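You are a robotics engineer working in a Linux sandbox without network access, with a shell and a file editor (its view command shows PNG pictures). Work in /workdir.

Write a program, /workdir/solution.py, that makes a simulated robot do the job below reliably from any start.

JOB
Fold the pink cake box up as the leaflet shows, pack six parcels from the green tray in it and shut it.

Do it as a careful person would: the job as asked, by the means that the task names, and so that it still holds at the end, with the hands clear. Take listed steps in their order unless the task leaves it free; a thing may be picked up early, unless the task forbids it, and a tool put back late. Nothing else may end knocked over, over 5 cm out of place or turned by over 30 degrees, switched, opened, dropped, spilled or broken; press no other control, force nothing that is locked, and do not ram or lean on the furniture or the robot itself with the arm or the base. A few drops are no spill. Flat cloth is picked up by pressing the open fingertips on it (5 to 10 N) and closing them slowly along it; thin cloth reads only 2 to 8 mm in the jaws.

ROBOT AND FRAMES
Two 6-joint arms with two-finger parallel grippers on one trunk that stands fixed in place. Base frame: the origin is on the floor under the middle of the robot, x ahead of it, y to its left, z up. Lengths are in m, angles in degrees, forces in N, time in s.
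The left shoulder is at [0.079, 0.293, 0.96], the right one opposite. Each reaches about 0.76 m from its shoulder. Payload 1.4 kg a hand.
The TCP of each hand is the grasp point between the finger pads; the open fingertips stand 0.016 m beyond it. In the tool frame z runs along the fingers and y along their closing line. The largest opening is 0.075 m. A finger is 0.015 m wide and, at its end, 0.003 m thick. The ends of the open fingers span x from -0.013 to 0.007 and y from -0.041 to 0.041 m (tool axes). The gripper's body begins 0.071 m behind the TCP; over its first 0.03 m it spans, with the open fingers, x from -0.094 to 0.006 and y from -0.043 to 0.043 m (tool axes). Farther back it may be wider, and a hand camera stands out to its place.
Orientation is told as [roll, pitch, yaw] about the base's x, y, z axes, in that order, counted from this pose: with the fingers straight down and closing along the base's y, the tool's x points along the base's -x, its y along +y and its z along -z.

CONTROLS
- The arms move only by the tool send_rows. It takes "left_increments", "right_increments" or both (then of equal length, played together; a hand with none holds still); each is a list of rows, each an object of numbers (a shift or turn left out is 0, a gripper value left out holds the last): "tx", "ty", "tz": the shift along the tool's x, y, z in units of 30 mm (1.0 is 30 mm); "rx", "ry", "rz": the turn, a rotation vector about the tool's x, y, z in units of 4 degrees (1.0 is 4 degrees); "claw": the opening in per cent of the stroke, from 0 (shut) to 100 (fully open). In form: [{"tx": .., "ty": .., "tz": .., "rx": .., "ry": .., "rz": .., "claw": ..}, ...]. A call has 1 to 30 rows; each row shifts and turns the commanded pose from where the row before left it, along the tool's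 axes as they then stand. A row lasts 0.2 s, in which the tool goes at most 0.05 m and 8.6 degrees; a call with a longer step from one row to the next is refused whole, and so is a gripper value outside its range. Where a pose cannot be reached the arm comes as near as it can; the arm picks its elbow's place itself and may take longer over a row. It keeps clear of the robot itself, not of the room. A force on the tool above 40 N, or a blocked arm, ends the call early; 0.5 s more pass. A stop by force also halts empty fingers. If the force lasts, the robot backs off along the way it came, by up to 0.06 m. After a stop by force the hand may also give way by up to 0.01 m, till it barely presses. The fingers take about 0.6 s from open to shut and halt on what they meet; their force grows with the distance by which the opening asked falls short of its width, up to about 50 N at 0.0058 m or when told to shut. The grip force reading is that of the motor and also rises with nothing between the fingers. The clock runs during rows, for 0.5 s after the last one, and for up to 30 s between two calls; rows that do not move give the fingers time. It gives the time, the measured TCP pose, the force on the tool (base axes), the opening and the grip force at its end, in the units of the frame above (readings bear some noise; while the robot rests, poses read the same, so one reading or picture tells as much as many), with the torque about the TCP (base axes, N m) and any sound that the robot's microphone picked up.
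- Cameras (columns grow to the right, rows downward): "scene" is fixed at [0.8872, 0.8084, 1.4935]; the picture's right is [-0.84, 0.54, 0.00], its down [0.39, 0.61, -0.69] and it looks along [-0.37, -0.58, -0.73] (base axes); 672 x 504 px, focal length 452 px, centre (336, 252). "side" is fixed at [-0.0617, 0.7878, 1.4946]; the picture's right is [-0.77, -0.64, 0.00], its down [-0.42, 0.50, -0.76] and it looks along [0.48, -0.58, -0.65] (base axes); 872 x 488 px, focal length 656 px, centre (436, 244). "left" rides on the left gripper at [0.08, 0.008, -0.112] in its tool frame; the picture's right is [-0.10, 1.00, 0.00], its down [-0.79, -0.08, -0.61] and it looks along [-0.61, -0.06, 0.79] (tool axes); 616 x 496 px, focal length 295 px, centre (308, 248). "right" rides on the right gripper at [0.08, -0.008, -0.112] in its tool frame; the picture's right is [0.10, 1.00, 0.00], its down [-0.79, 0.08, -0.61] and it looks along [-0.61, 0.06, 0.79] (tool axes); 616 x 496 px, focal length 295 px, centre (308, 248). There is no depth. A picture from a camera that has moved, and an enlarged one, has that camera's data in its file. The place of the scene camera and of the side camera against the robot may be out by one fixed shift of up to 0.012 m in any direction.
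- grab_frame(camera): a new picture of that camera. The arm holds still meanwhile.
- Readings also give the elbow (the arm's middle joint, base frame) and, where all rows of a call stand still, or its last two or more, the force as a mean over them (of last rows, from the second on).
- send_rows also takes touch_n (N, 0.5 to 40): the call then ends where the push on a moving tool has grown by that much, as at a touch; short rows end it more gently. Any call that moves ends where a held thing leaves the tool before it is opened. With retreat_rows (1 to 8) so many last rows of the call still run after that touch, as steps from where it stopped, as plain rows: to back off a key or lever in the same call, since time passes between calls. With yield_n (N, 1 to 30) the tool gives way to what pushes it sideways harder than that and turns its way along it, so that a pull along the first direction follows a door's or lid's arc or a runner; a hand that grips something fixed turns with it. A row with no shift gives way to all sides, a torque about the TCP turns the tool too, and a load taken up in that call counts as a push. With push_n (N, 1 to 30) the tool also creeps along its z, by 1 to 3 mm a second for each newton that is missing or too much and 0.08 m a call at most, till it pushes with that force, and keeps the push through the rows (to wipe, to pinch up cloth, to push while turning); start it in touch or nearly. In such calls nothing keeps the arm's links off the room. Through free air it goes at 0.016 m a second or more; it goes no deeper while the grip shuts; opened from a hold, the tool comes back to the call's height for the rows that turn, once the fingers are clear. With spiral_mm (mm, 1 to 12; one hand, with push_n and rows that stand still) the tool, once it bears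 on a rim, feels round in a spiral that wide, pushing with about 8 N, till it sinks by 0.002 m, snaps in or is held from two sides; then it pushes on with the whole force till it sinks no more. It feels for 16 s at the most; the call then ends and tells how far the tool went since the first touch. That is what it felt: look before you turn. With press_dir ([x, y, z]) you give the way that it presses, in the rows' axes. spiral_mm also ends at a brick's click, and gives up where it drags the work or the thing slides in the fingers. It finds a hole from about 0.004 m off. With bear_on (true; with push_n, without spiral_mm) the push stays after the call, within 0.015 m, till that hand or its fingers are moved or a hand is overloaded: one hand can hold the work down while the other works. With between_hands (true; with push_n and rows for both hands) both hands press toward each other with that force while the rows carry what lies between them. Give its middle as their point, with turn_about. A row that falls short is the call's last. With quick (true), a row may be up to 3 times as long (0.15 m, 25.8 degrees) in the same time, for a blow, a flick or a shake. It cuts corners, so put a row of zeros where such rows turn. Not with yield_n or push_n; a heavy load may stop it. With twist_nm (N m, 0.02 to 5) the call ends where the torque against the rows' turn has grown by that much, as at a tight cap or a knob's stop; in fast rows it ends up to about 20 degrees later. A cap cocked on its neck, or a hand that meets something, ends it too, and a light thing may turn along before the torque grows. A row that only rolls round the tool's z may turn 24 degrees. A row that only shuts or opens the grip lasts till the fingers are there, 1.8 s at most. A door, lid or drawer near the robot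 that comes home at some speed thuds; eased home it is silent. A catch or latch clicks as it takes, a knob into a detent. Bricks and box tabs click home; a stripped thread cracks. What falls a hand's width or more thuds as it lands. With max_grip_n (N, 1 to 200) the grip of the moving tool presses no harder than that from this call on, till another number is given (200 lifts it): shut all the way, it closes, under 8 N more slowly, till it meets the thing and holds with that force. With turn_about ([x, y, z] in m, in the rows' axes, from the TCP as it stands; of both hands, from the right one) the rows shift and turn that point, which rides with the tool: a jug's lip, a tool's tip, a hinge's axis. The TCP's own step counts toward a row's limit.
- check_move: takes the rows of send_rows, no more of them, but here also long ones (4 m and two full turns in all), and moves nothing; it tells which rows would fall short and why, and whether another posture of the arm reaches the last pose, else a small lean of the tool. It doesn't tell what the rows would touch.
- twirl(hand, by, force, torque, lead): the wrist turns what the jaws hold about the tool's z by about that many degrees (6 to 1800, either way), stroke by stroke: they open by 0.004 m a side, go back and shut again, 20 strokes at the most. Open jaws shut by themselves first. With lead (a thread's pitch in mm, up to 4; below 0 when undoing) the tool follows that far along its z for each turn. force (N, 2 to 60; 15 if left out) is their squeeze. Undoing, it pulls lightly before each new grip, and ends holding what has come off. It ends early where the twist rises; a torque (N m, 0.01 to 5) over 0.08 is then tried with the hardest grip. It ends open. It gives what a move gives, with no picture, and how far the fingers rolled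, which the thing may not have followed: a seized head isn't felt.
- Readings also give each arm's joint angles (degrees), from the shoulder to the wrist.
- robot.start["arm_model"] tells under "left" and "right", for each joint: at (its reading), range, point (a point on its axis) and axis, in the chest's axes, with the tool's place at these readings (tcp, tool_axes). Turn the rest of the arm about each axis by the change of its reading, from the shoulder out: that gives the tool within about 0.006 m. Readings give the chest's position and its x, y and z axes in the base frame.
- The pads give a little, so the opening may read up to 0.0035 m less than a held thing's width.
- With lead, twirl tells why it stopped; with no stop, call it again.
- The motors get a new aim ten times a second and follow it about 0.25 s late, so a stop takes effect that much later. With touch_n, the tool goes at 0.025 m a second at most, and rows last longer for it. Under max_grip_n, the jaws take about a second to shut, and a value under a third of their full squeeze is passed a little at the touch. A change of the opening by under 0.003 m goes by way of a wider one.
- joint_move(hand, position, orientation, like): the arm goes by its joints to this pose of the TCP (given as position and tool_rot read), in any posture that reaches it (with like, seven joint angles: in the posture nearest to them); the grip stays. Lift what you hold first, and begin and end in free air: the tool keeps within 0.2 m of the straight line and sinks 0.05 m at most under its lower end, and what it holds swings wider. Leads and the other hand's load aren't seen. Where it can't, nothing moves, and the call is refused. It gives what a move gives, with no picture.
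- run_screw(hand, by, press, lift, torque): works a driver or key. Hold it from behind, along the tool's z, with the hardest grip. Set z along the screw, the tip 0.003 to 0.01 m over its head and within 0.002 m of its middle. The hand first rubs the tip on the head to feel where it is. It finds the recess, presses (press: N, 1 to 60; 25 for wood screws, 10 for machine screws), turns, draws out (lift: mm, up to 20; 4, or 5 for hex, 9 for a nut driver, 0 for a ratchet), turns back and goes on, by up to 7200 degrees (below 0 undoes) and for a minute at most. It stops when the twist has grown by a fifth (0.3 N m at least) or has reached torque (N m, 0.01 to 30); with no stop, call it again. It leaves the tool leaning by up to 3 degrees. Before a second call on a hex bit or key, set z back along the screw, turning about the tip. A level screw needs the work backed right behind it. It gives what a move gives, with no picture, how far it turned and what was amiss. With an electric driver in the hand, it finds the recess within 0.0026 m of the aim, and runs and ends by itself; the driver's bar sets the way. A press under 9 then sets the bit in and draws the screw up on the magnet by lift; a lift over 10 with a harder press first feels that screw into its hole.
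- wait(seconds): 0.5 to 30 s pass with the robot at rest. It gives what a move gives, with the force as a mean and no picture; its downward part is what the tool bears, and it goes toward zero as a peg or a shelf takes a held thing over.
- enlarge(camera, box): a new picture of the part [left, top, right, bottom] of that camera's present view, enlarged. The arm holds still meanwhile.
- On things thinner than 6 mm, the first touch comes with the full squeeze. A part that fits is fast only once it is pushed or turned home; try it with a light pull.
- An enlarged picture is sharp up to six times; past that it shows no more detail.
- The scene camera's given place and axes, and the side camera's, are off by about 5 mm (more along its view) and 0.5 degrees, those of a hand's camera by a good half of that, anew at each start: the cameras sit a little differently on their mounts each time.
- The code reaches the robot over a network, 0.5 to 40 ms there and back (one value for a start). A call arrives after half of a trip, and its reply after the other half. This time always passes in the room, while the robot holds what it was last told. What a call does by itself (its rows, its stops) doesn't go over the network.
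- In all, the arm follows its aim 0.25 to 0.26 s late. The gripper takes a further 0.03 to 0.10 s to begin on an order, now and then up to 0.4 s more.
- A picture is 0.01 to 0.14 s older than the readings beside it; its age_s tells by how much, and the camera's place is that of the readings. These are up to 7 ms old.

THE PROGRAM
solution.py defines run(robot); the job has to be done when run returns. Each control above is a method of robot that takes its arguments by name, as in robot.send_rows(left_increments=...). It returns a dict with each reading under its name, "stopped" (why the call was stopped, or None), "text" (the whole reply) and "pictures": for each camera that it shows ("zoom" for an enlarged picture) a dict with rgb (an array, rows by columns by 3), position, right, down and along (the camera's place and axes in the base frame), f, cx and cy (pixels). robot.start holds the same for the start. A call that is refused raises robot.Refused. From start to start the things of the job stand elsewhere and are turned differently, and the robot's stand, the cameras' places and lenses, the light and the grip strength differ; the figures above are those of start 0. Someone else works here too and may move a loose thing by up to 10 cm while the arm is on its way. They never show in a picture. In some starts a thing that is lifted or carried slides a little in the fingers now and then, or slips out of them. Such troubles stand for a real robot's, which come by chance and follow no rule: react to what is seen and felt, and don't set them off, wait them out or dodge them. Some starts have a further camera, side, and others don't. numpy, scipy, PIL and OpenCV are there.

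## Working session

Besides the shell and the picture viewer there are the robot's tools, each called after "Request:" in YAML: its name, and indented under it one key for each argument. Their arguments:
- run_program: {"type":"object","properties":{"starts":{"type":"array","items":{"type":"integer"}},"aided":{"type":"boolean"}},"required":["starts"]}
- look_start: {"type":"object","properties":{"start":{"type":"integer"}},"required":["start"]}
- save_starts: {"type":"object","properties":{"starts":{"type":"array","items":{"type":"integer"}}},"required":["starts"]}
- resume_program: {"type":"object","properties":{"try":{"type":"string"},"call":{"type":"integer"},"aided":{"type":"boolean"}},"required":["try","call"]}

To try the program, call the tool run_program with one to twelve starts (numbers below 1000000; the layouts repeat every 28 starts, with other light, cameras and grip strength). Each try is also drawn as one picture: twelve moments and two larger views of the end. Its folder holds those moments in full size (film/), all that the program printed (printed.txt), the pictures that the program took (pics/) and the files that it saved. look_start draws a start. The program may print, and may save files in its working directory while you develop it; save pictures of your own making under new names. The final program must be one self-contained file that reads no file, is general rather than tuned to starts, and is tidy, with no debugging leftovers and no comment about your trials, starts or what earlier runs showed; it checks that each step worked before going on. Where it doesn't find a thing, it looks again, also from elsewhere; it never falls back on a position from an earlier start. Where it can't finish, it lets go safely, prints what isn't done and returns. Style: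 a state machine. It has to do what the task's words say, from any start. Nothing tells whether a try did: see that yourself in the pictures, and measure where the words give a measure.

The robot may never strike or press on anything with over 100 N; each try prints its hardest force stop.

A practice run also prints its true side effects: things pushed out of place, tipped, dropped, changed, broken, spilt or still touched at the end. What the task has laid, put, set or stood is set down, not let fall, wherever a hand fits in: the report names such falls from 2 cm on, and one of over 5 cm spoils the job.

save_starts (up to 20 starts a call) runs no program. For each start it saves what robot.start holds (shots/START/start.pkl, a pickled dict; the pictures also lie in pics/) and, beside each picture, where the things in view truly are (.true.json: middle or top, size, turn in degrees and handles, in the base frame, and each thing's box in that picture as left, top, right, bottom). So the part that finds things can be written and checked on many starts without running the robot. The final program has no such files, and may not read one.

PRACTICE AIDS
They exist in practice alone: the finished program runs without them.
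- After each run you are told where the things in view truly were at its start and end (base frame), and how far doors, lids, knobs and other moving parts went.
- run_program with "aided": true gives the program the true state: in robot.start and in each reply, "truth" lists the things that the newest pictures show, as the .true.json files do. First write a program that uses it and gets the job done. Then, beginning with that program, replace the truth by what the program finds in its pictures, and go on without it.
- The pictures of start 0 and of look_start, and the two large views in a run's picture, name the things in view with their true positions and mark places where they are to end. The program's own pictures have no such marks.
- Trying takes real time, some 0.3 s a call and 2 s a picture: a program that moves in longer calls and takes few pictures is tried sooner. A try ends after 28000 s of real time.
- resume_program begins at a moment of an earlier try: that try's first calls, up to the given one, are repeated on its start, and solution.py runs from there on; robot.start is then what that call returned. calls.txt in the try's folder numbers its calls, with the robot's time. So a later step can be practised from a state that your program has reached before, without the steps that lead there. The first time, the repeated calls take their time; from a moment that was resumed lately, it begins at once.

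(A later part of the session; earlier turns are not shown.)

View /tmp/a.png

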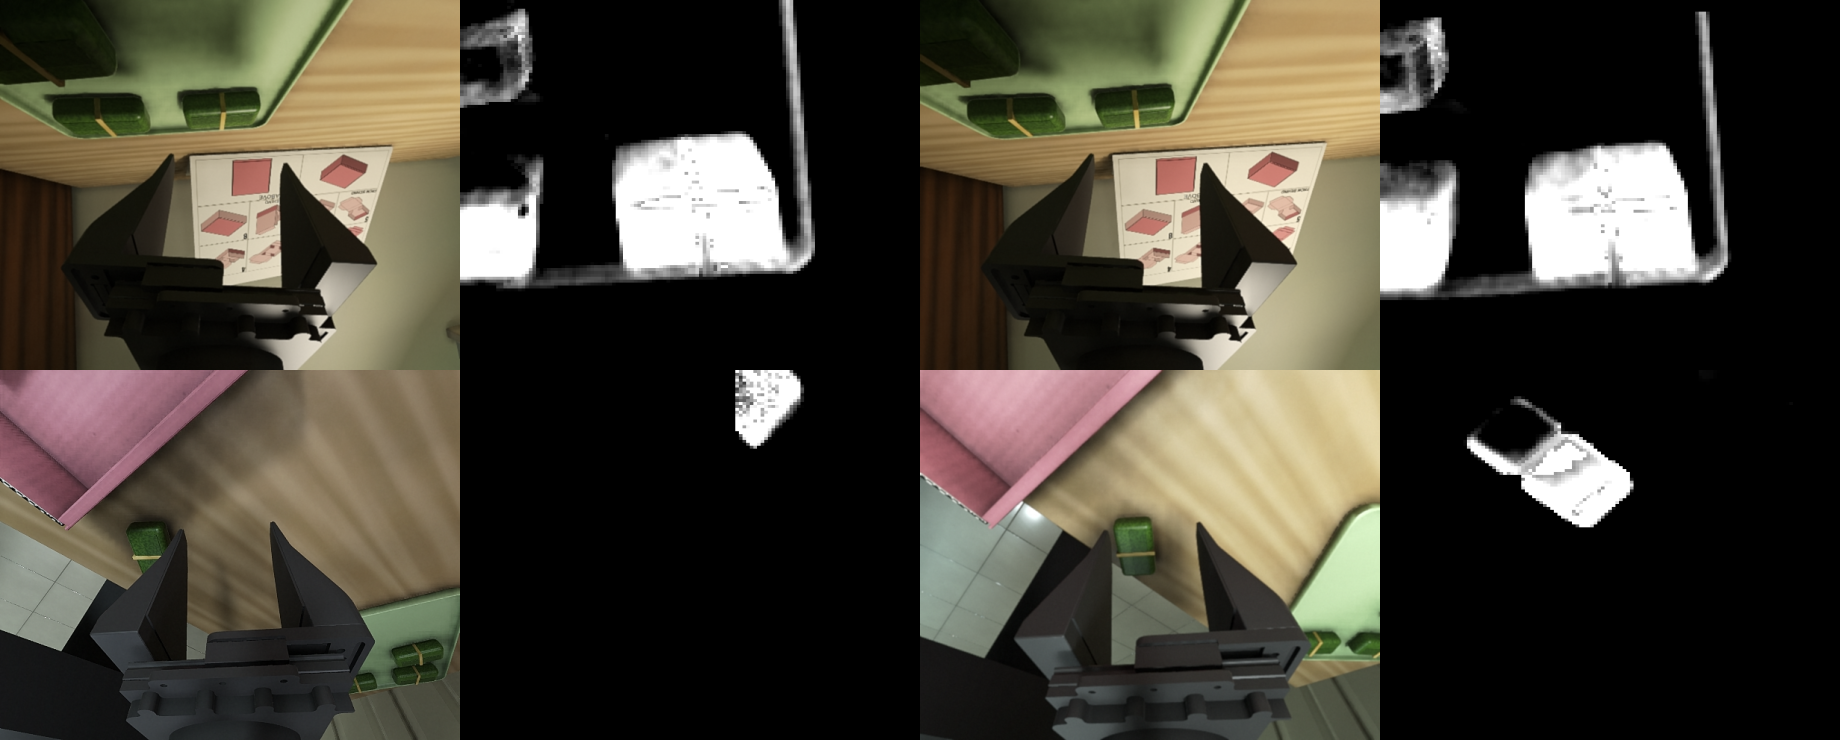

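```bash
cd /workdir; ls; wc -l src/*; cat src/9_parcels.py
```

```text
b
bak
build.py
dev
dry.txt
p
pics
rect.py
runs
sheet.py
shots
solution.py
src
start0
    68 src/1_basics.py
    92 src/2_box.py
   216 src/3_arm.py
   477 src/4_sight.py
   172 src/5_finding.py
   336 src/6_motion.py
   589 src/7_folds.py
   244 src/8_lid.py
   163 src/9_parcels.py
   410 src/9z_job.py
  2767 total


# ---------------------------------------------------------------- the parcels
PADS = mm(0, 0, 9)
SPOTS = [mm(x, y, 0) for y in (41, -30) for x in (52, -52, 0)]
RELAY = mm(0, -150, 0)
# How a hand has a parcel: its pitch, how far off the parcel's middle, whether the jaws span its length,
# and by how much more they are opened to take it.
Hold = namedtuple('Hold', 'hand pitch shift lengthwise leeway', defaults=(0, 0, False, 0.022))
Parcel = namedtuple('Parcel', 'place yaw')


def parcel_block(parcel):
    return parcel.place, about(UP, parcel.yaw), PARCEL / 2


def overlaps(place, parcel):
    return (np.abs((place - parcel.place) @ about(UP, parcel.yaw))[:2] < 0.8 * PARCEL[:2] - [0.006, 0]).all()


def over(pose, height):
    """A pose above another; a hand that reaches far out at a slant is drawn back as it rises."""
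    lean = pose[1][:, 2] * [1, 1, 0]
    return pose[0] + height * (UP - 0.5 * lean * (np.linalg.norm(lean) > 0.62)), pose[1]


def handiest_hold(world, parcel, hold, leeway):
    """The cost and the pose of the best way to have a parcel so, with the jaws open by a leeway; or None."""
    yaw, motions = parcel.yaw + 90 * hold.lengthwise, []
    for heading, roll in product((yaw, yaw + 180), np.array([0, 10, -10, 20, -20]) / (1 + hold.lengthwise)):
        tool = about(UP, heading) @ about([1, 0, 0], roll) @ about([0, 1, 0], -hold.pitch) @ FINGERS_DOWN
        lift = 0.0015 + 0.35 * jaws_for(hold, hold.leeway) * abs(ray(roll)[1])
        tcp = parcel.place + np.r_[-hold.shift * ray(heading), lift] - tool @ PADS
        motions.append((0.6 * abs(roll), [tcp, over((tcp, tool), 0.07)[0]], [tool] * 2))
    motion = handiest(world, hold.hand, motions, jaws_for(hold, leeway), 0.004, other=[])
    if motion is None:
        return None
    slack = world.arms[hold.hand].reach(np.array(motion[1]), np.array(motion[2]))[1].min()
    return motion[0] + max(15 - slack, 0) + 0.1 * abs(hold.pitch), (motion[1][0], motion[2][0])


def jaws_for(hold, leeway):
    return min(PARCEL[0 if hold.lengthwise else 1] + leeway, STROKE)


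def plan_put(world, goal, hold, pivot=24):
    """The cost and the pose with which a held parcel is best set down, pivoting a little in the jaws; or None."""
    puts = [(put[0] + 0.5 * abs(change), put[1]) for change in range(-pivot, pivot + 1, 12)
            if (put := handiest_hold(world, goal, hold._replace(pitch=hold.pitch + change), 0.008))]
    return min(puts, key=lambda put: put[0], default=None)


def plan_hold(world, hand, parcel, goal_for, pivot):
    """The hold with which a hand can best take a parcel to its goal, or None."""
    for manner in ((0, False, 0.022), (0.018, False, 0.022), (0, False, 0.012),
                   (0, True, 0.012), (0.009, True, 0.012), (0.015, True, 0.012)):
        holds = [(take[0] + put[0], hold) for pitch in (-24, -12, 0, 12, 24, 36, 42, 46) for hold in [Hold(hand, pitch, *manner)]
                 if (take := handiest_hold(world, parcel, hold, hold.leeway)) and (put := plan_put(world, goal_for(hold), hold, pivot))]
        if holds:
            return min(holds, key=lambda option: option[0])[1]
    return None


def parcel_near(view, place, within):
    """The parcel that a picture shows nearest to a place, or None."""
    found = [Parcel(np.r_[at[:2], place[2]], yaw) for at, yaw, _ in find_parcels(view, place, within)]
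    return min((parcel for parcel in found if np.linalg.norm(parcel.place - place) < within),
               key=lambda parcel: np.linalg.norm(parcel.place - place), default=None)


def take_parcel(mover, parcel, hold):
    """Look at a parcel from above it, grip it and lift it. Returns the hold, which may be farther off the middle than planned."""
    world, hand, jaws = mover.world, hold.hand, jaws_for(hold, hold.leeway)
    pose, holds = handiest_hold(world, parcel, hold, hold.leeway)[1], [hold._replace(shift=hold.shift + more) for more in (0, 0.005, 0.01)]
    for _ in range(3):
        mover.travel(hand, over(pose, 0.055), jaws)
        mover.rest()
        above, parcel = pose, parcel_near(mover.view(hand), parcel.place, 0.045)
        takes = [(hold, take[1]) for hold in holds if parcel and (take := handiest_hold(world, parcel, hold, hold.leeway - 0.006))]
        if not takes:
            raise Trouble('a parcel is not where it was')
        hold, pose = takes[0]
        if np.less(pose_gap(above, pose), (0.012, 15)).all():
            break
    else:
        raise Trouble('a parcel is not seen alike twice')
    mover.line(hand, [over(pose, 0.033)])
    mover.settle(hand, over(pose, 0.03), 0.0015, 2)
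    mover.follow(hand, [over(pose, height) for height in (0.018, 0.008, 0, 0)])
    lift_parcel(mover, hand, pose)
    return hold


def lift_parcel(mover, hand, pose):
    mover.grip(hand, 0., max_grip_n=20)
    if not has_parcel(mover, hand) or mover.follow(hand, [over(pose, height) for height in (0.005, 0.02, 0.04, 0.065)], carrying=True):
        raise Trouble('a parcel was missed or slipped')


def has_parcel(mover, hand):
    return mover.arms[hand].opening > 0.012 and mover.squeeze(hand) > 4


def put_parcel(mover, goal, hold):
    put = plan_put(mover.world, goal, hold)
    if put is None:
        raise Trouble('there is no room to set the parcel down')
    mover.travel(hold.hand, over(put[1], 0.065))
    pose, = mover.confirm(hold.hand, put[1])
    lower_parcel(mover, hold.hand, pose, 0.0105)
    mover.follow(hold.hand, [over(pose, height) for height in (0.005, 0.02, 0.04, 0.065)])


def lower_parcel(mover, hand, pose, leeway):
    if not has_parcel(mover, hand) or mover.follow(hand, [over(pose, height) for height in (0.05, 0.035, 0.028, 0.028)], carrying=True):
        raise Trouble('a parcel slipped')
    mover.settle(hand, over(pose, 0.028), 0.0015, 2)
    if not has_parcel(mover, hand):
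        raise Trouble('a parcel slipped')
    mover.follow(hand, [over(pose, height) for height in (0.017, 0.008, 0.001, -0.002, -0.002)], carrying=True)
    mover.grip(hand, mover.arms[hand].opening + leeway, max_grip_n=200)


def stray_grips(place, axes, k):
    """The motions in which jaws can take a parcel by its top, across one of its axes."""
    for side, pitch, depth, shift in product((1, -1), range(-45, 46, 15), (0.012, 0.004), (0, 0.007, -0.007)):
        across = side * axes[:, k]
        down = about(across, pitch) @ unit(across * across[2] - UP)
        tool, top = np.column_stack([cross(across, down), across, down]), 1 / np.abs(down @ axes / (PARCEL / 2)).max()
        pose = place + tool @ ([shift, 0, min(depth - top, 0)] - PADS), tool
        cost = 0.15 * abs(pitch) - 12 * abs(down @ axes[:, 2]) + 1000 * (abs(shift) - depth)
        yield cost, [pose[0], backed(pose, 0.05)[0], over(pose, 0.065)[0]], [tool] * 3


def stray_puts(place, axes, grip, spot):
    """The motions in which a parcel that is gripped so comes down nearly enough on its broad face to settle on it."""
    for lean, tool in stances(spread=(0, 20, 35, 50)):
        change = tool @ grip[1].T
        upward = np.abs((change @ axes)[2])
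        pose = np.r_[spot[:2], TABLE + 0.004 + upward @ PARCEL / 2] + change @ (grip[0] - place), tool
        if upward[2] > 0.55:
            yield 0.1 * lean - 40 * upward[2], [pose[0], backed(pose, 0.05)[0], over(pose, 0.08)[0]], [tool] * 3


def plan_righting(world, hand, place, axes, spot):
    """For a parcel that leans or stands: the jaws' opening, where they grip it and where they let it go; or None."""
    for leeway, k in product((0.026, 0.013), (1, 2, 0)):
        jaws = min(PARCEL[k] + leeway, STROKE)
        if abs(axes[2, k]) < 0.7 and (take := handiest(world, hand, stray_grips(place, axes, k), jaws, 0.004, other=[])):
            grip = take[1][0], take[2][0]
            if put := handiest(world, hand, stray_puts(place, axes, grip, spot), PARCEL[k] + 0.02, other=[]):
                return jaws, grip, (put[1][0], put[2][0])
    return None


def right_parcel(mover, hand, jaws, take, put):
    mover.travel(hand, backed(take, 0.05), jaws)
    mover.settle(hand, backed(take, 0.036), 0.0015, 2)
    mover.follow(hand, [backed(take, distance) for distance in (0.024, 0.012, 0, 0)])
    lift_parcel(mover, hand, take)
    mover.travel(hand, over(put, 0.08))
    lower_parcel(mover, hand, put, 0.02)
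    mover.follow(hand, [backed(put, distance) for distance in (0.005, 0.015, 0.03, 0.05)])
```

```bash
cd /workdir; cat src/9z_job.py; cat src/5_finding.py
```

```text
# ---------------------------------------------------------------- the job
PATIENCE = 8
EARS = ['near front ear', 'far front ear', 'far back ear', 'near back ear']
VIEWPOINTS = {'left': [mm(-90, 40, 280), mm(-110, 0, 210), mm(-40, 130, 210), mm(-40, -40, 190)],
              'right': [mm(-60, -170, 270), mm(-90, -130, 210), mm(0, -190, 200), mm(-40, -100, 190)]}
PACKING = 'count', 'lay_flat', 'take', 'put'
# What is left to do when a state does not get through.
STEPS = {'survey': 'find the box', 'calibrate': 'find the box', 'near_side': 'fold the side walls', 'far_side': 'fold the side walls',
         'ears': 'fold the ears in', 'front': 'fold the front wall', 'latch': 'lock the inner wall', 'lid_flaps': 'fold the lid\'s flaps',
         'back': 'fold the back wall', **dict.fromkeys(PACKING, 'pack the parcels'), 'shut': 'shut the lid'}


class Job:
    """The state machine: each state is a method that does a step, checks it and names the next state."""

    def __init__(self, robot):
        self.world = World(robot.start)
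        self.mover = Mover(robot, self.world)
        self.state, self.interrupted, self.setbacks = 'survey', None, Counter()
        self.tray = self.hold = self.stray = None
        self.turned_ears, self.waiting, self.packed = set(), [], set()

    def step(self):
        try:
            self.state = getattr(self, self.state)()
        except (Trouble, self.mover.robot.Refused) as trouble:
            if self.state in ('give_up', 'leave'):
                self.state = 'leave' if self.state == 'give_up' else 'done'
                return
            if self.state != 'recover':
                self.interrupted = self.state
            self.setbacks[self.interrupted] += 1
            self.state = 'recover' if self.setbacks[self.interrupted] <= PATIENCE else 'give_up'
            print(f'Trying to {STEPS[self.interrupted]}: {trouble}')

    # -------- finding things
    def survey(self):
        """Find the blank, the tray and the table's edge roughly; at a second try, from other places."""
        world, mover, tries = self.world, self.mover, sum(self.setbacks.values())
        views = {camera: View(world, camera, picture) for camera, picture in mover.robot.start['pictures'].items()}
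        if tries:
            for hand, y in (('left', 0.2), ('right', -0.2)):
                table = level_grid((0.3, y - 0.2), (0.65, y + 0.25), 0.1, TABLE).reshape(-1, 3)
                views[hand] = mover.peer(hand, np.array([0.3, y * (0.8 + 0.3 * (tries % 3)), TABLE + 0.36]), table)
            views['scene'] = mover.view('scene')
        own = [views[camera] for camera in ('scene', 'left', 'right')]
        (place, yaw, blank_match), (*self.tray, tray_match) = find_blank(own), find_tray(own)
        if min(blank_match, tray_match) < 0.5:
            raise Trouble('the blank or the tray is not to be seen')
        world.box_lie = *place[:2], yaw
        world.box_may_move(0.015, 4)
        world.study(views['scene'], 0, WIDE_REACHES)
        edge = find_table_edge([view for view in views.values() if view.arm is None], place)
        world.table_edge = place[0] - 0.14 if edge is None else edge
        self.mark_tray()
        free = max(world.outline()[:, 0].max(), self.tray[0][0] + 0.15, 0.59) + 0.02
        leaning = about([0, 1, 0], 27)
        world.blocks['beyond'] = np.array([free, 0, TABLE]) + leaning @ [0.3, 0, 0], leaning, np.array([0.3, 1, 0.5])
        return 'calibrate'

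    def mark_tray(self):
        place, yaw = self.tray
        self.world.blocks['tray'] = np.r_[place[:2], TABLE], about(UP, yaw), np.r_[TRAY[:2] / 2, 0.023]

    def calibrate(self):
        """Pictures of the flat blank in unlike postures tell how each arm differs from its readings."""
        world, mover = self.world, self.mover
        for hand, eyes in VIEWPOINTS.items():
            mover.park(OTHER[hand])
            tools, good = [], 0
            for eye in eyes:
                view = mover.peer(hand, world.box_place + eye, world.in_room(EDGE_PLACE[::8]), tools, STROKE)
                tools.append(mover.aim(hand)[1])
                if good < 2:
                    world.fit_fingertips(view)
                good += world.study(view, 0, WIDE_REACHES, max(7 - 4 * good, 0))
            if good < 3:
                raise Trouble(f'the {hand} hand does not see the blank well')
        self.see_tray()
        mover.park('right')
        return 'near_side'

    def see_tray(self):
        view = self.peer_at('right', self.tray[0], 0.13)
        *tray, match = find_tray([view])
        if match > 0.6:
            self.tray = tray
        self.mark_tray()

    def peer_at(self, hand, middle, reach, unlike=()):
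        """A picture of the table's top about a point."""
        targets = level_grid(middle[:2] - reach, middle[:2] + 1.1 * reach, reach / 2, TABLE).reshape(-1, 3)
        eye = np.r_[middle[:2] - 0.04 * unit((middle - self.world.arms[hand].points[0])[:2]), TABLE + 0.17 + reach]
        return self.mover.peer(hand, eye, targets, unlike, 0.)

    def find_box(self):
        """Look where the box was; if it is not there, where the scene camera shows the most pink."""
        world, mover, lie, tools = self.world, self.mover, self.world.box_lie, []
        for height in (0.37, 0.4, 0.34, 0.42):
            view = mover.peer('left', world.in_room([-0.08, 0.04, height]), world.outline(), tools)
            tools.append(mover.aim('left')[1])
            if world.study(view, 0.12, needed=0.6):
                return mover.second_opinion()
            if len(tools) == 2:
                mover.park('left')
                world.search_table(mover.view('scene'))
                if lies_apart(lie, world.box_lie, 0.25, 90):
                    world.box_lie = lie
        world.box_lie = lie
        raise Trouble('the box is not to be found')

    # -------- folding
    @property
    def working_x(self):
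        return max(0.4, self.world.table_edge + 0.093)

    def misplaced(self, goal, distance, degrees):
        return lies_apart(self.world.box_lie, goal, distance, degrees) or self.world.box_lie[0] < self.world.table_edge + 0.078

    def square_up(self):
        """Bring the box to where both arms work on it best; after a setback more exactly, and then to a slightly different place."""
        world, setbacks = self.world, self.setbacks[self.state]
        goal = np.array([0.4, 0.22, -8]) + (self.working_x - 0.4) * np.array([1, 0.4, -120])
        goal += (clear_of_tray(world, goal, 0.04) - goal)[1] * np.array([0, 1, -90])
        goal = clear_of_tray(world, goal + (setbacks > 1) * np.array([0, 0.015, -6 * (-1) ** setbacks]), 0.04)
        if self.misplaced(goal, *((0.012, 3) if setbacks else (0.02, 5))):
            self.mover.park('right')
            slide_box(self.mover, goal)

    def draw_near(self):
        """The same for a blank that has no wall yet to be taken by."""
        for _ in range(4):
            _, y, yaw = self.world.box_lie
            goal = clear_of_tray(self.world, np.array([self.working_x, np.clip(y, 0.2, 0.3), yaw]), 0.02)
            if self.misplaced(goal, 0.025, 5):
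                drag_blank(self.mover, goal)

    def near_side(self):
        self.raise_side('near')
        return 'far_side'

    def far_side(self):
        self.raise_side('far')
        return 'ears'

    def raise_side(self, wall):
        """A side wall that leans outward would hold its ears too high for the front wall to close over them."""
        world = self.world
        if world.angles[wall] > 60:
            look_again(self.mover, wall)
        for _ in range(8):
            if world.angles[wall] >= 84:
                return world.expect(wall, world.angles[wall], 2)
            if world.angles['near'] < 8:
                self.draw_near()
            elif wall == 'far' or world.angles['near'] > 72 and self.setbacks[self.state]:
                self.square_up()
            if world.angles[wall] >= 36 and (plan := plan_crease(world, wall, 21 if world.angles[wall] < 72 else 24)):
                crease_wall(self.mover, wall, *plan)
            else:
                nip(self.mover, wall, fold_for(81))
        raise Trouble(f'the {wall} wall does not stay upright')

    def fold_flap(self, hinge, rest, least):
        """Nip a flap till it rests at the least angle; a stubborn one is allowed to fall short by a little."""
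        world, goal, firm_nips = self.world, fold_for(rest), 0
        if world.angles[hinge] > STEEP:
            self.square_up()
            look_again(self.mover, hinge)
        for _ in range(12):
            before = world.angles[hinge]
            if before > least - 2 * max(firm_nips - 1, 0):
                return world.expect(hinge, before, 2)
            self.square_up()
            nip(self.mover, hinge, goal)
            if before > STEEP and world.angles[hinge] > 72:
                goal, firm_nips = goal + 0.8 * (fold_for(rest) - fold_for(world.angles[hinge])), firm_nips + 1
        raise Trouble(f'the {hinge} flap does not stay up')

    def ears(self):
        for ear in EARS * 3:
            if ear not in self.turned_ears:
                self.square_up()
                turn_ear(self.mover, ear)
                if self.world.angles[ear] > 72:
                    self.turned_ears.add(ear)
        if len(self.turned_ears) < len(EARS):
            raise Trouble('an ear does not stay in')
        for ear in EARS:
            self.world.expect(ear, self.world.angles[ear], 2)
        return 'front'

    def front(self):
        """Raise the edge of the inner wall, and lift the whole front by it."""
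        world, mover = self.world, self.mover
        if world.angles['front'] < 30:
            if world.angles['front'] < 6:
                self.fold_flap('inner', 40, 8)
            self.square_up()
            lift_front(mover)
        if world.angles['front'] < 30:
            raise Trouble('the front does not stay up')
        return 'latch'

    def latch(self):
        """Each of the two tabs clicks as it goes home; a front that stands by itself is trusted only after more tries."""
        world, mover = self.world, self.mover
        if world.angles['front'] < 30:
            return 'front'
        if world.angles['front'] < 84:
            mover.clicks = 0
        if mover.clicks < 2:
            if self.setbacks['latch']:
                self.square_up()
            try:
                comb = roll_front(mover, propping_steps if world.angles['rim'] + world.angles['inner'] > 70 else rolling_steps)
                press_rim(mover, comb)
                mover.park('right')
                release_front(mover, comb.section)
            finally:
                world.loosen_together(('front', 'rim', 'inner'), FRONT_SHAPES)
            mover.look('left')
        if world.angles['front'] < 84 or mover.clicks < 2 and self.setbacks['latch'] < 2:
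            raise Trouble('the tabs are not in their slots')
        for hinge, angle in zip(('front', 'rim', 'inner'), LATCHED):
            world.expect(hinge, angle, 1)
        return 'lid_flaps'

    def lid_flaps(self):
        """The wings must lean in, or they would come down on the side walls; the tuck must not, for it holds the lid shut."""
        for hinge, rest, least in (('near wing', 96, 92), ('far wing', 96, 92), ('tuck', 64, 45)):
            self.fold_flap(hinge, rest, least)
        return 'back'

    def back(self):
        world, mover = self.world, self.mover
        self.square_up()
        if lid_slope(world) < 11:
            lift_lid(mover)
        if lid_slope(world) < 11:
            raise Trouble('the lid does not stay off the table')
        raise_back(mover)
        self.find_box()
        if lid_slope(world) < 33 or world.angles['back'] < 20:
            raise Trouble('the back wall does not stay up')
        world.expect('back', world.angles['back'], 5)
        return 'count'

    # -------- packing
    def level_at(self, place):
        """The height of the middle of a parcel that lies here: in the box, on the tray or on the bare table."""
        on_tray = (np.abs((place - self.tray[0]) @ about(UP, self.tray[1]))[:2] < TRAY[:2] / 2).all()
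        return np.r_[place[:2], PARCEL_LEVEL if on_tray or self.in_box(place) else TABLE + PARCEL[2] / 2]

    def in_box(self, place):
        return (np.abs(self.world.in_box(place)[:2]) < 0.09).all()

    def spot(self, k):
        return Parcel(self.level_at(self.world.in_room(SPOTS[k])), self.world.box_lie[2] + 90)

    def mark_parcels(self, but=None):
        world = self.world
        others = [self.spot(k) for k in self.packed] + [parcel for parcel in self.waiting if parcel is not but]
        world.blocks = {'beyond': world.blocks['beyond'], **dict(enumerate(map(parcel_block, others)))}

    def sort_out(self, sightings):
        """The packed spots at which a parcel is seen; and the other parcels, the surest first, each with whether it is sure."""
        seen, others = set(), []
        for place, yaw, quality in sorted(sightings, key=lambda sighting: -sighting[2]):
            there = {k for k in self.packed if np.linalg.norm(place - self.spot(k).place) < 0.018}
            seen |= there
            if not there and all(np.linalg.norm(place - parcel.place) > 0.025 for parcel, _ in others):
                free = not any(overlaps(place, parcel) for parcel in [*map(self.spot, self.packed), *(parcel for parcel, _ in others)])
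                others.append((Parcel(self.level_at(place), yaw), quality * free))
        return seen, [(parcel, quality > 0.85) for parcel, quality in sorted(others, key=lambda other: -other[1])]

    def count(self):
        """Find the six parcels: those that were set down on their spots in the box are packed, the others wait."""
        world, mover, views, sightings = self.world, self.mover, [], []
        places = [('right', self.tray[0], 0.15), ('right', (2 * self.tray[0] + world.in_room(RELAY)) / 3, 0.2),
                  ('left', world.in_room(RELAY / 2), 0.15), ('left', world.box_place, 0.08)]
        if self.packed:
            places.insert(0, places.pop())
        tools = {'left': [], 'right': []}
        for hand, middle, reach in places * 2:
            mover.park(OTHER[hand])
            views.append(self.peer_at(hand, middle, reach, tools[hand]))
            tools[hand].append(mover.aim(hand)[1])
            sightings += find_parcels(views[-1], np.r_[middle[:2], PARCEL_LEVEL], reach + 0.06)
            seen, others = self.sort_out(sightings)
            sure = sum(is_sure for _, is_sure in others)
            if len(seen) + sure * (self.interrupted not in PACKING) >= len(SPOTS):
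                break
        else:
            self.check_lying(views, [*map(self.spot, seen), *(parcel for parcel, _ in others)])
        self.packed -= set(list(self.packed - seen)[:max(len(self.packed) + sure - len(SPOTS), 0)])
        self.waiting = [parcel for parcel, _ in others[:len(SPOTS) - len(self.packed)]]
        if len(self.packed) == len(SPOTS):
< truncated lines 301-303 >
...arcel is not to be found')
        return 'take'

    def check_lying(self, views, parcels):
        """A parcel that has slipped may lean or stand on end; it is then missed, or the least sure of those found."""
        world, known = self.world, parcels[:len(SPOTS) - 1]
        ends = np.array([self.tray[0], world.box_place])[:, :2]
        low, high = np.maximum(ends.min(0) - 0.16, [world.table_edge + 0.01, -1]), ends.max(0) + 0.16
        grid = np.vstack([level_grid(low, high, 0.006, TABLE + height) for height in (0.012, 0.03)])
        if stray := find_stray(views, list(map(parcel_block, known)), grid):
            self.stray, self.waiting = stray, known
            raise Trouble('a parcel does not lie flat')

    def lay_flat(self):
        world, stray, self.stray = self.world, self.stray, None
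        self.mark_parcels()
        spots = [world.in_room(RELAY + mm(x, -10, 0)) for x in (0, 60, -40)]
        spot = max(spots, key=lambda spot: min([0.08] + [np.linalg.norm(parcel.place - spot) for parcel in self.waiting]))
        for hand in ('left', 'right'):
            if plan := plan_righting(world, hand, *stray, spot):
                self.mover.park(OTHER[hand])
                right_parcel(self.mover, hand, *plan)
                return 'count'
        raise Trouble('a parcel cannot be laid flat')

    def goal_for(self, hold):
        """Where a hand sets its parcel down: the left one in the box, the right one within the left one's reach."""
        world = self.world
        if hold.hand == 'left':
            free = [k for k in range(len(SPOTS)) if k not in self.packed]
            return next((self.spot(k) for k in free if plan_put(world, self.spot(k), Hold('left'), 0)), self.spot(free[0]))
        place = self.level_at(world.in_room(RELAY))
        away = place - world.arms['right'].points[0]
        return Parcel(place, np.degrees(np.arctan2(away[1], away[0])) + 90 * hold.lengthwise)

    def take(self):
        """The left hand takes a parcel that it reaches with ease; else the right one fetches one for it."""
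        world = self.world
        self.waiting.sort(key=lambda parcel: np.linalg.norm(parcel.place - world.box_place))
        for (hand, reach, pivot), parcel in product((('left', 0.5, 12), ('right', 0.8, 24), ('left', 0.65, 24)), self.waiting):
            self.mark_parcels(parcel)
            near = np.linalg.norm((parcel.place - world.arms[hand].points[1])[:2]) < reach
            if near and (hold := plan_hold(world, hand, parcel, self.goal_for, pivot)):
                self.mover.park(OTHER[hand])
                self.waiting = [other for other in self.waiting if other is not parcel]
                self.hold = take_parcel(self.mover, parcel, hold)
                return 'put'
        raise Trouble('no parcel can be taken')

    def put(self):
        world, mover, hold = self.world, self.mover, self.hold
        self.mark_parcels()
        goal = self.goal_for(hold)
        put_parcel(mover, goal, hold)
        self.hold = None
        if hold.hand == 'right':
            self.waiting.append(goal)
            return 'take'
        self.packed.add(min(range(len(SPOTS)), key=lambda k: np.linalg.norm(self.spot(k).place - goal.place)))
        return 'take' if self.waiting and len(self.packed) < len(SPOTS) else 'count'

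    # -------- shutting, and leaving off
    def shut(self):
        world, mover = self.world, self.mover
        self.mark_tray()
        mover.park('right')
        shut_lid(mover)
        mover.park('right')
        world.loosen_together(('back', 'lid', 'tuck'), LID_SHAPES)
        self.find_box()
        if world.angles['back'] + world.angles['lid'] < 168:
            raise Trouble('the lid does not stay down')
        return 'leave'

    def recover(self):
        """Let go, find the box again and take up the step that was interrupted."""
        mover = self.mover
        if self.hold and not has_parcel(mover, self.hold.hand):
            self.hold = None
        for hand in ('right', 'left'):
            mover.let_go(hand, bool(self.hold) and self.hold.hand == hand)
        if self.interrupted in ('survey', 'calibrate'):
            return 'survey'
        mover.withdraw()
        self.find_box()
        if self.interrupted in PACKING:
            return 'put' if self.hold else 'lay_flat' if self.stray else 'count'
        return self.interrupted

    def give_up(self):
        steps = list(dict.fromkeys(STEPS.values()))
        print('Not done:', ', '.join(steps[steps.index(STEPS[self.interrupted]):]))
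        if self.hold:
            hand, pose = self.hold.hand, self.mover.aim(self.hold.hand)
            self.mover.play({hand: self.mover.along_lines(hand, [raised(pose, TABLE + 0.015 - pose[0][2])])}, touch_n=12)
        return 'leave'

    def leave(self):
        for hand in ('right', 'left'):
            self.mover.let_go(hand)
            self.mover.park(hand, STROKE)
        return 'done'


def run(robot):
    job = Job(robot)
    while job.state != 'done':
        job.step()


# ---------------------------------------------------------------- finding things in maps of the table
TRAY = mm(200, 260, 12)
PARCEL = mm(64, 36, 19)
PARCEL_LEVEL = TABLE + 0.0035 + PARCEL[2] / 2
DISC = cv2.getStructuringElement(cv2.MORPH_ELLIPSE, (45, 45))


def level_grid(low, high, pitch, height):
    """Points of a map, rows along x and columns along y."""
    x, y = np.meshgrid(*(np.arange(a, b, pitch) for a, b in zip(low, high)), indexing='ij')
    return np.stack([x, y, np.full_like(x, height)], -1)


def seen_from_above(view, grid):
    """The logarithms of red, green and blue at the points of a map, and which of them the view shows."""
    return (*np.moveaxis(sample(view.log, view.project(grid)), -1, 0),
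            view.shows(grid.reshape(-1, 3)).reshape(grid.shape[:2]))


def rectangle(size):
    return np.array([(-1, -1), (1, -1), (1, 1), (-1, 1)]) * size[:2] / 2


def stencil(outlines, yaw, pitch, half):
    shape = np.zeros((2 * half + 1,) * 2, np.uint8)
    for outline in outlines:
        corners = outline @ about(UP, yaw)[:2, :2].T / pitch + half
        cv2.fillPoly(shape, [np.round(corners[:, ::-1] * 16).astype(np.int32)], 1, shift=4)
    return shape.astype(np.float32)


def find_shape(views, colour, outlines, height, yaws, pitch=0.005):
    """Place, turn and quality of a flat shape's best match in a map of where its colour is."""
    grid = level_grid((0.1, -0.8), (1.0, 0.9), pitch, height)
    votes = sum(np.clip(colour(red, green, blue), -1, 1) * shown for red, green, blue, shown in
                (seen_from_above(view, grid) for view in views))
    half, best = int(max(np.linalg.norm(o, axis=1).max() for o in outlines) / pitch) + 5, (-np.inf,)
    padded = np.pad(np.clip(votes, -1, 1).astype(np.float32), half)
    for yaw in yaws:
        shape = stencil(outlines, yaw, pitch, half)
        weights = 2 * shape - cv2.dilate(shape, np.ones((9, 9)))
        scores = cv2.matchTemplate(padded, weights, cv2.TM_CCORR) / np.abs(weights).sum()
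        if scores.max() > best[0]:
            best = scores.max(), grid[np.unravel_index(scores.argmax(), scores.shape)], yaw
    return best[1], best[2], best[0]


def find_blank(views):
    def pink(red, green, blue):
        return np.where(green > np.log(262), (blue - green + 0.05) / 0.05, np.minimum(blue - green + 0.08, red - green - 0.05) / 0.1)

    return find_shape(views, pink, [panel[3] for panel in PANELS.values()], TABLE + CARD, range(-180, 180, 3))


def find_tray(views):
    def green_tint(red, green, blue):
        return np.minimum(green - red - 0.01, green - blue - 0.03) / 0.08

    return find_shape(views, green_tint, [rectangle(TRAY)], TABLE + TRAY[2], range(0, 180, 3))


def find_table_edge(views, box, pitch=0.005):
    """The x of the last long straight change of colour between the robot and the box."""
    grid = level_grid((0.1, box[1] - 0.45), (box[0] - 0.06, box[1] + 0.5), pitch, TABLE)
    steps = np.zeros(len(grid) - 4)
    for view in views:
        red, _, blue, shown = seen_from_above(view, grid)
        change = (red - blue)[4:] - (red - blue)[:-4] + 0.3 * np.abs(red[4:] - red[:-4])
        both = shown[4:] & shown[:-4]
        steps = np.maximum(steps, [np.median(row[seen]) if seen.sum() > 45 else 0 for row, seen in zip(change, both)])
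    clear = np.flatnonzero(steps > 0.1)
    return grid[clear[-1] + 1, 0, 0] if len(clear) else None


def without_glare(colours):
    """Fill the holes that are smaller than a parcel."""
    _, labels, sizes, _ = cv2.connectedComponentsWithStats((colours < 0.6).astype(np.uint8), connectivity=4)
    return np.where((labels > 0) & (sizes[labels, cv2.CC_STAT_AREA] < 1200), 1, colours).astype(np.float32)


def parcel_colours(red, green, blue, shown, on_card=0):
    """How much each point looks like a parcel, and like the yellow band across it.

    A parcel is dark green, and more vivid than the shadows on the tray; where only pink card is about, vividness is enough.
    """
    darker, greener = (cv2.morphologyEx((layer + 1) * shown, cv2.MORPH_CLOSE, DISC) - 1 - layer for layer in (red, red - green))
    bright, yellow = (cv2.morphologyEx(layer, cv2.MORPH_TOPHAT, np.ones((7, 7))) for layer in (red, red - green))
    vivid = np.clip(cv2.morphologyEx(blurred(green - blue, 0.7), cv2.MORPH_TOPHAT, DISC) / 0.14 - 0.5 - 0.5 * on_card, 0, 1)
    dark = np.clip(np.maximum(darker / 0.25 - 0.25, greener / 0.2 - 1), 0, 1) * np.clip((green - red) / 0.08, 0, 1) * shown
    within = np.minimum(2 * cv2.morphologyEx(dark, cv2.MORPH_CLOSE, np.ones((7, 7))), 1)
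    band = np.clip(np.minimum(bright / 0.35, yellow / 0.15), 0, 1) * within
    return without_glare(vivid * np.maximum(np.maximum(dark, band), on_card)), band


def find_parcels(view, middle, reach, pitch=0.0015):
    """Place, turn and quality of each parcel that lies flat about a point."""
    grid = level_grid(middle[:2] - reach - 0.05, middle[:2] + reach + 0.05, pitch, middle[2])
    dark, band = parcel_colours(*seen_from_above(view, grid))
    half = int(0.055 / pitch)

    def match(yaw, slant, part):
        """The top and the foot of a parcel seen aslant lie apart in the map, to either side of its middle."""
        slant = slant @ about(UP, yaw)[:2, :2]
        outline = cv2.convexHull(np.vstack([rectangle(PARCEL) + slant, rectangle(PARCEL) - slant]).astype(np.float32))[:, 0]
        body, strip = (stencil([o], yaw, pitch, half) for o in (outline, rectangle(mm(2, 32)) + slant))
        rim = cv2.dilate(body, np.ones((9, 9))) - body
        return (cv2.filter2D(dark[part], -1, body / body.sum() - 0.7 * rim / rim.sum(), borderType=cv2.BORDER_CONSTANT)
                + cv2.filter2D(band[part], -1, 0.5 * strip / strip.sum(), borderType=cv2.BORDER_CONSTANT))

    rough, found = np.max([match(yaw, np.zeros(2), ...) for yaw in range(0, 180, 15)], 0), []
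    while rough.max() > 0.5 and len(found) < 12:
        cell = np.unravel_index(rough.argmax(), rough.shape)
        part = tuple(slice(max(k - half - 10, 0), k + half + 11) for k in cell)
        away = grid[cell] - view.place
        near = np.linalg.norm(grid[part] - grid[cell], axis=-1) < 0.012
        scores = np.array([match(yaw, away[:2] / -away[2] * PARCEL[2] / 2, part) * near for yaw in range(0, 180, 3)])
        step, *best = np.unravel_index(scores.argmax(), scores.shape)
        place = grid[part][tuple(best)]
        found.append((place, 3. * step, scores.max()))
        rough[cell] = 0
        rough[(np.abs((grid - place) @ about(UP, 3. * step))[..., :2] < PARCEL[:2] * 0.8).all(-1)] = 0
    return [(place, yaw, quality) for place, yaw, quality in found
            if quality > 0.7 and not any(better > quality and np.linalg.norm(other - place) < 0.03 for other, _, better in found)]


def stray_colours(view, known):
    """A picture of half the size: 1 for a parcel that is not a known one, -1 where there is none, and 0 where one may be hidden."""
    layers = np.moveaxis(cv2.resize(view.log, None, fx=0.5, fy=0.5, interpolation=cv2.INTER_AREA), -1, 0)
    shown, frames = (~view.hidden[::2, ::2]).astype(np.uint8), view.world.frames()
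    walls = view.silhouette({name: frame for name, frame in frames.items() if name != 'floor'}, 2)
    dark = parcel_colours(*layers, shown, cv2.erode(view.silhouette(frames, 2), np.ones((7, 7))))[0]
    for place, axes, half in known:
        corners = view.project(place + (np.array(list(product((-1, 1), repeat=3))) * (half + 0.004)) @ axes.T)
        cv2.fillConvexPoly(shown, cv2.convexHull(np.clip(corners / 2, -999, 999).astype(np.int32)), 0)
    shown[[0, -1]] = shown[:, [0, -1]] = 0
    return (np.maximum(2 * dark - 1, 0.65 * walls - 1) * shown).astype(np.float32)


def find_stray(views, known, grid, count=400):
    """Place and axes of a further parcel, if the pictures are explained clearly better by one that does not lie flat; else None."""
    maps, chance = [stray_colours(view, known) for view in views], np.random.default_rng(0)
    faces = np.array([np.roll(point, k) for k in range(3) for point in product((-1, 1), *[(-0.75, -0.25, 0.25, 0.75)] * 2)])
    areas = np.trunc(faces) * PARCEL[2] / PARCEL / 32
    rough = sum(sample(blurred(colours, 3), view.project(grid) / 2) for view, colours in zip(views, maps))

    def match(places, axes):
        """How much of a parcel's colour such a parcel covers in all pictures, less the other colours (in broad faces)."""
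        points, total = places[:, None] + faces * PARCEL / 2 @ np.swapaxes(axes, 1, 2), 0
        for view, colours in zip(views, maps):
            rays = (view.place - places) / np.linalg.norm(view.place - places, axis=1, keepdims=True)
            total += (sample(colours, view.project(points) / 2) * np.abs(np.einsum('ni,nij->nj', rays, axes) @ areas.T)).sum(1)
        return total

    def fit(tilting):
        """Shake many guesses less and less, and each time keep the best; a guess is the place of the foot and a turn."""
        feet = np.repeat([np.r_[grid[np.unravel_index(rough.argmax(), rough.shape)][:2], TABLE]], count, 0)
        turns = Rotation.random(count, chance) if tilting else Rotation.from_rotvec(np.outer(chance.uniform(0, np.pi, count), UP))
        for spread in np.geomspace(1, 0.08, 24):
            feet = feet + chance.normal(0, 0.008 * spread, (count, 3))
            feet[:, 2] = np.clip(feet[:, 2], TABLE - 0.002, TABLE + (0.06 if tilting else 0.005))
            turns = Rotation.from_rotvec(chance.normal(0, 0.35 * spread, (count, 3)) * [tilting, tilting, 1]) * turns
            axes = turns.as_matrix()
            places = feet + np.outer(np.abs(axes[:, 2]) @ PARCEL / 2, UP)
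            scores = match(places, axes)
            best = np.argsort(-scores)[:count // 5].repeat(5)
            feet, turns = feet[best], turns[best]
        return scores.max(), (places[best[0]], axes[best[0]])

    (flat, _), (tilted, stray) = fit(False), fit(True)
    return stray if tilted > 1.05 * max(flat, 0.5) + 0.17 and abs(stray[1][2, 2]) < 0.95 else None
```

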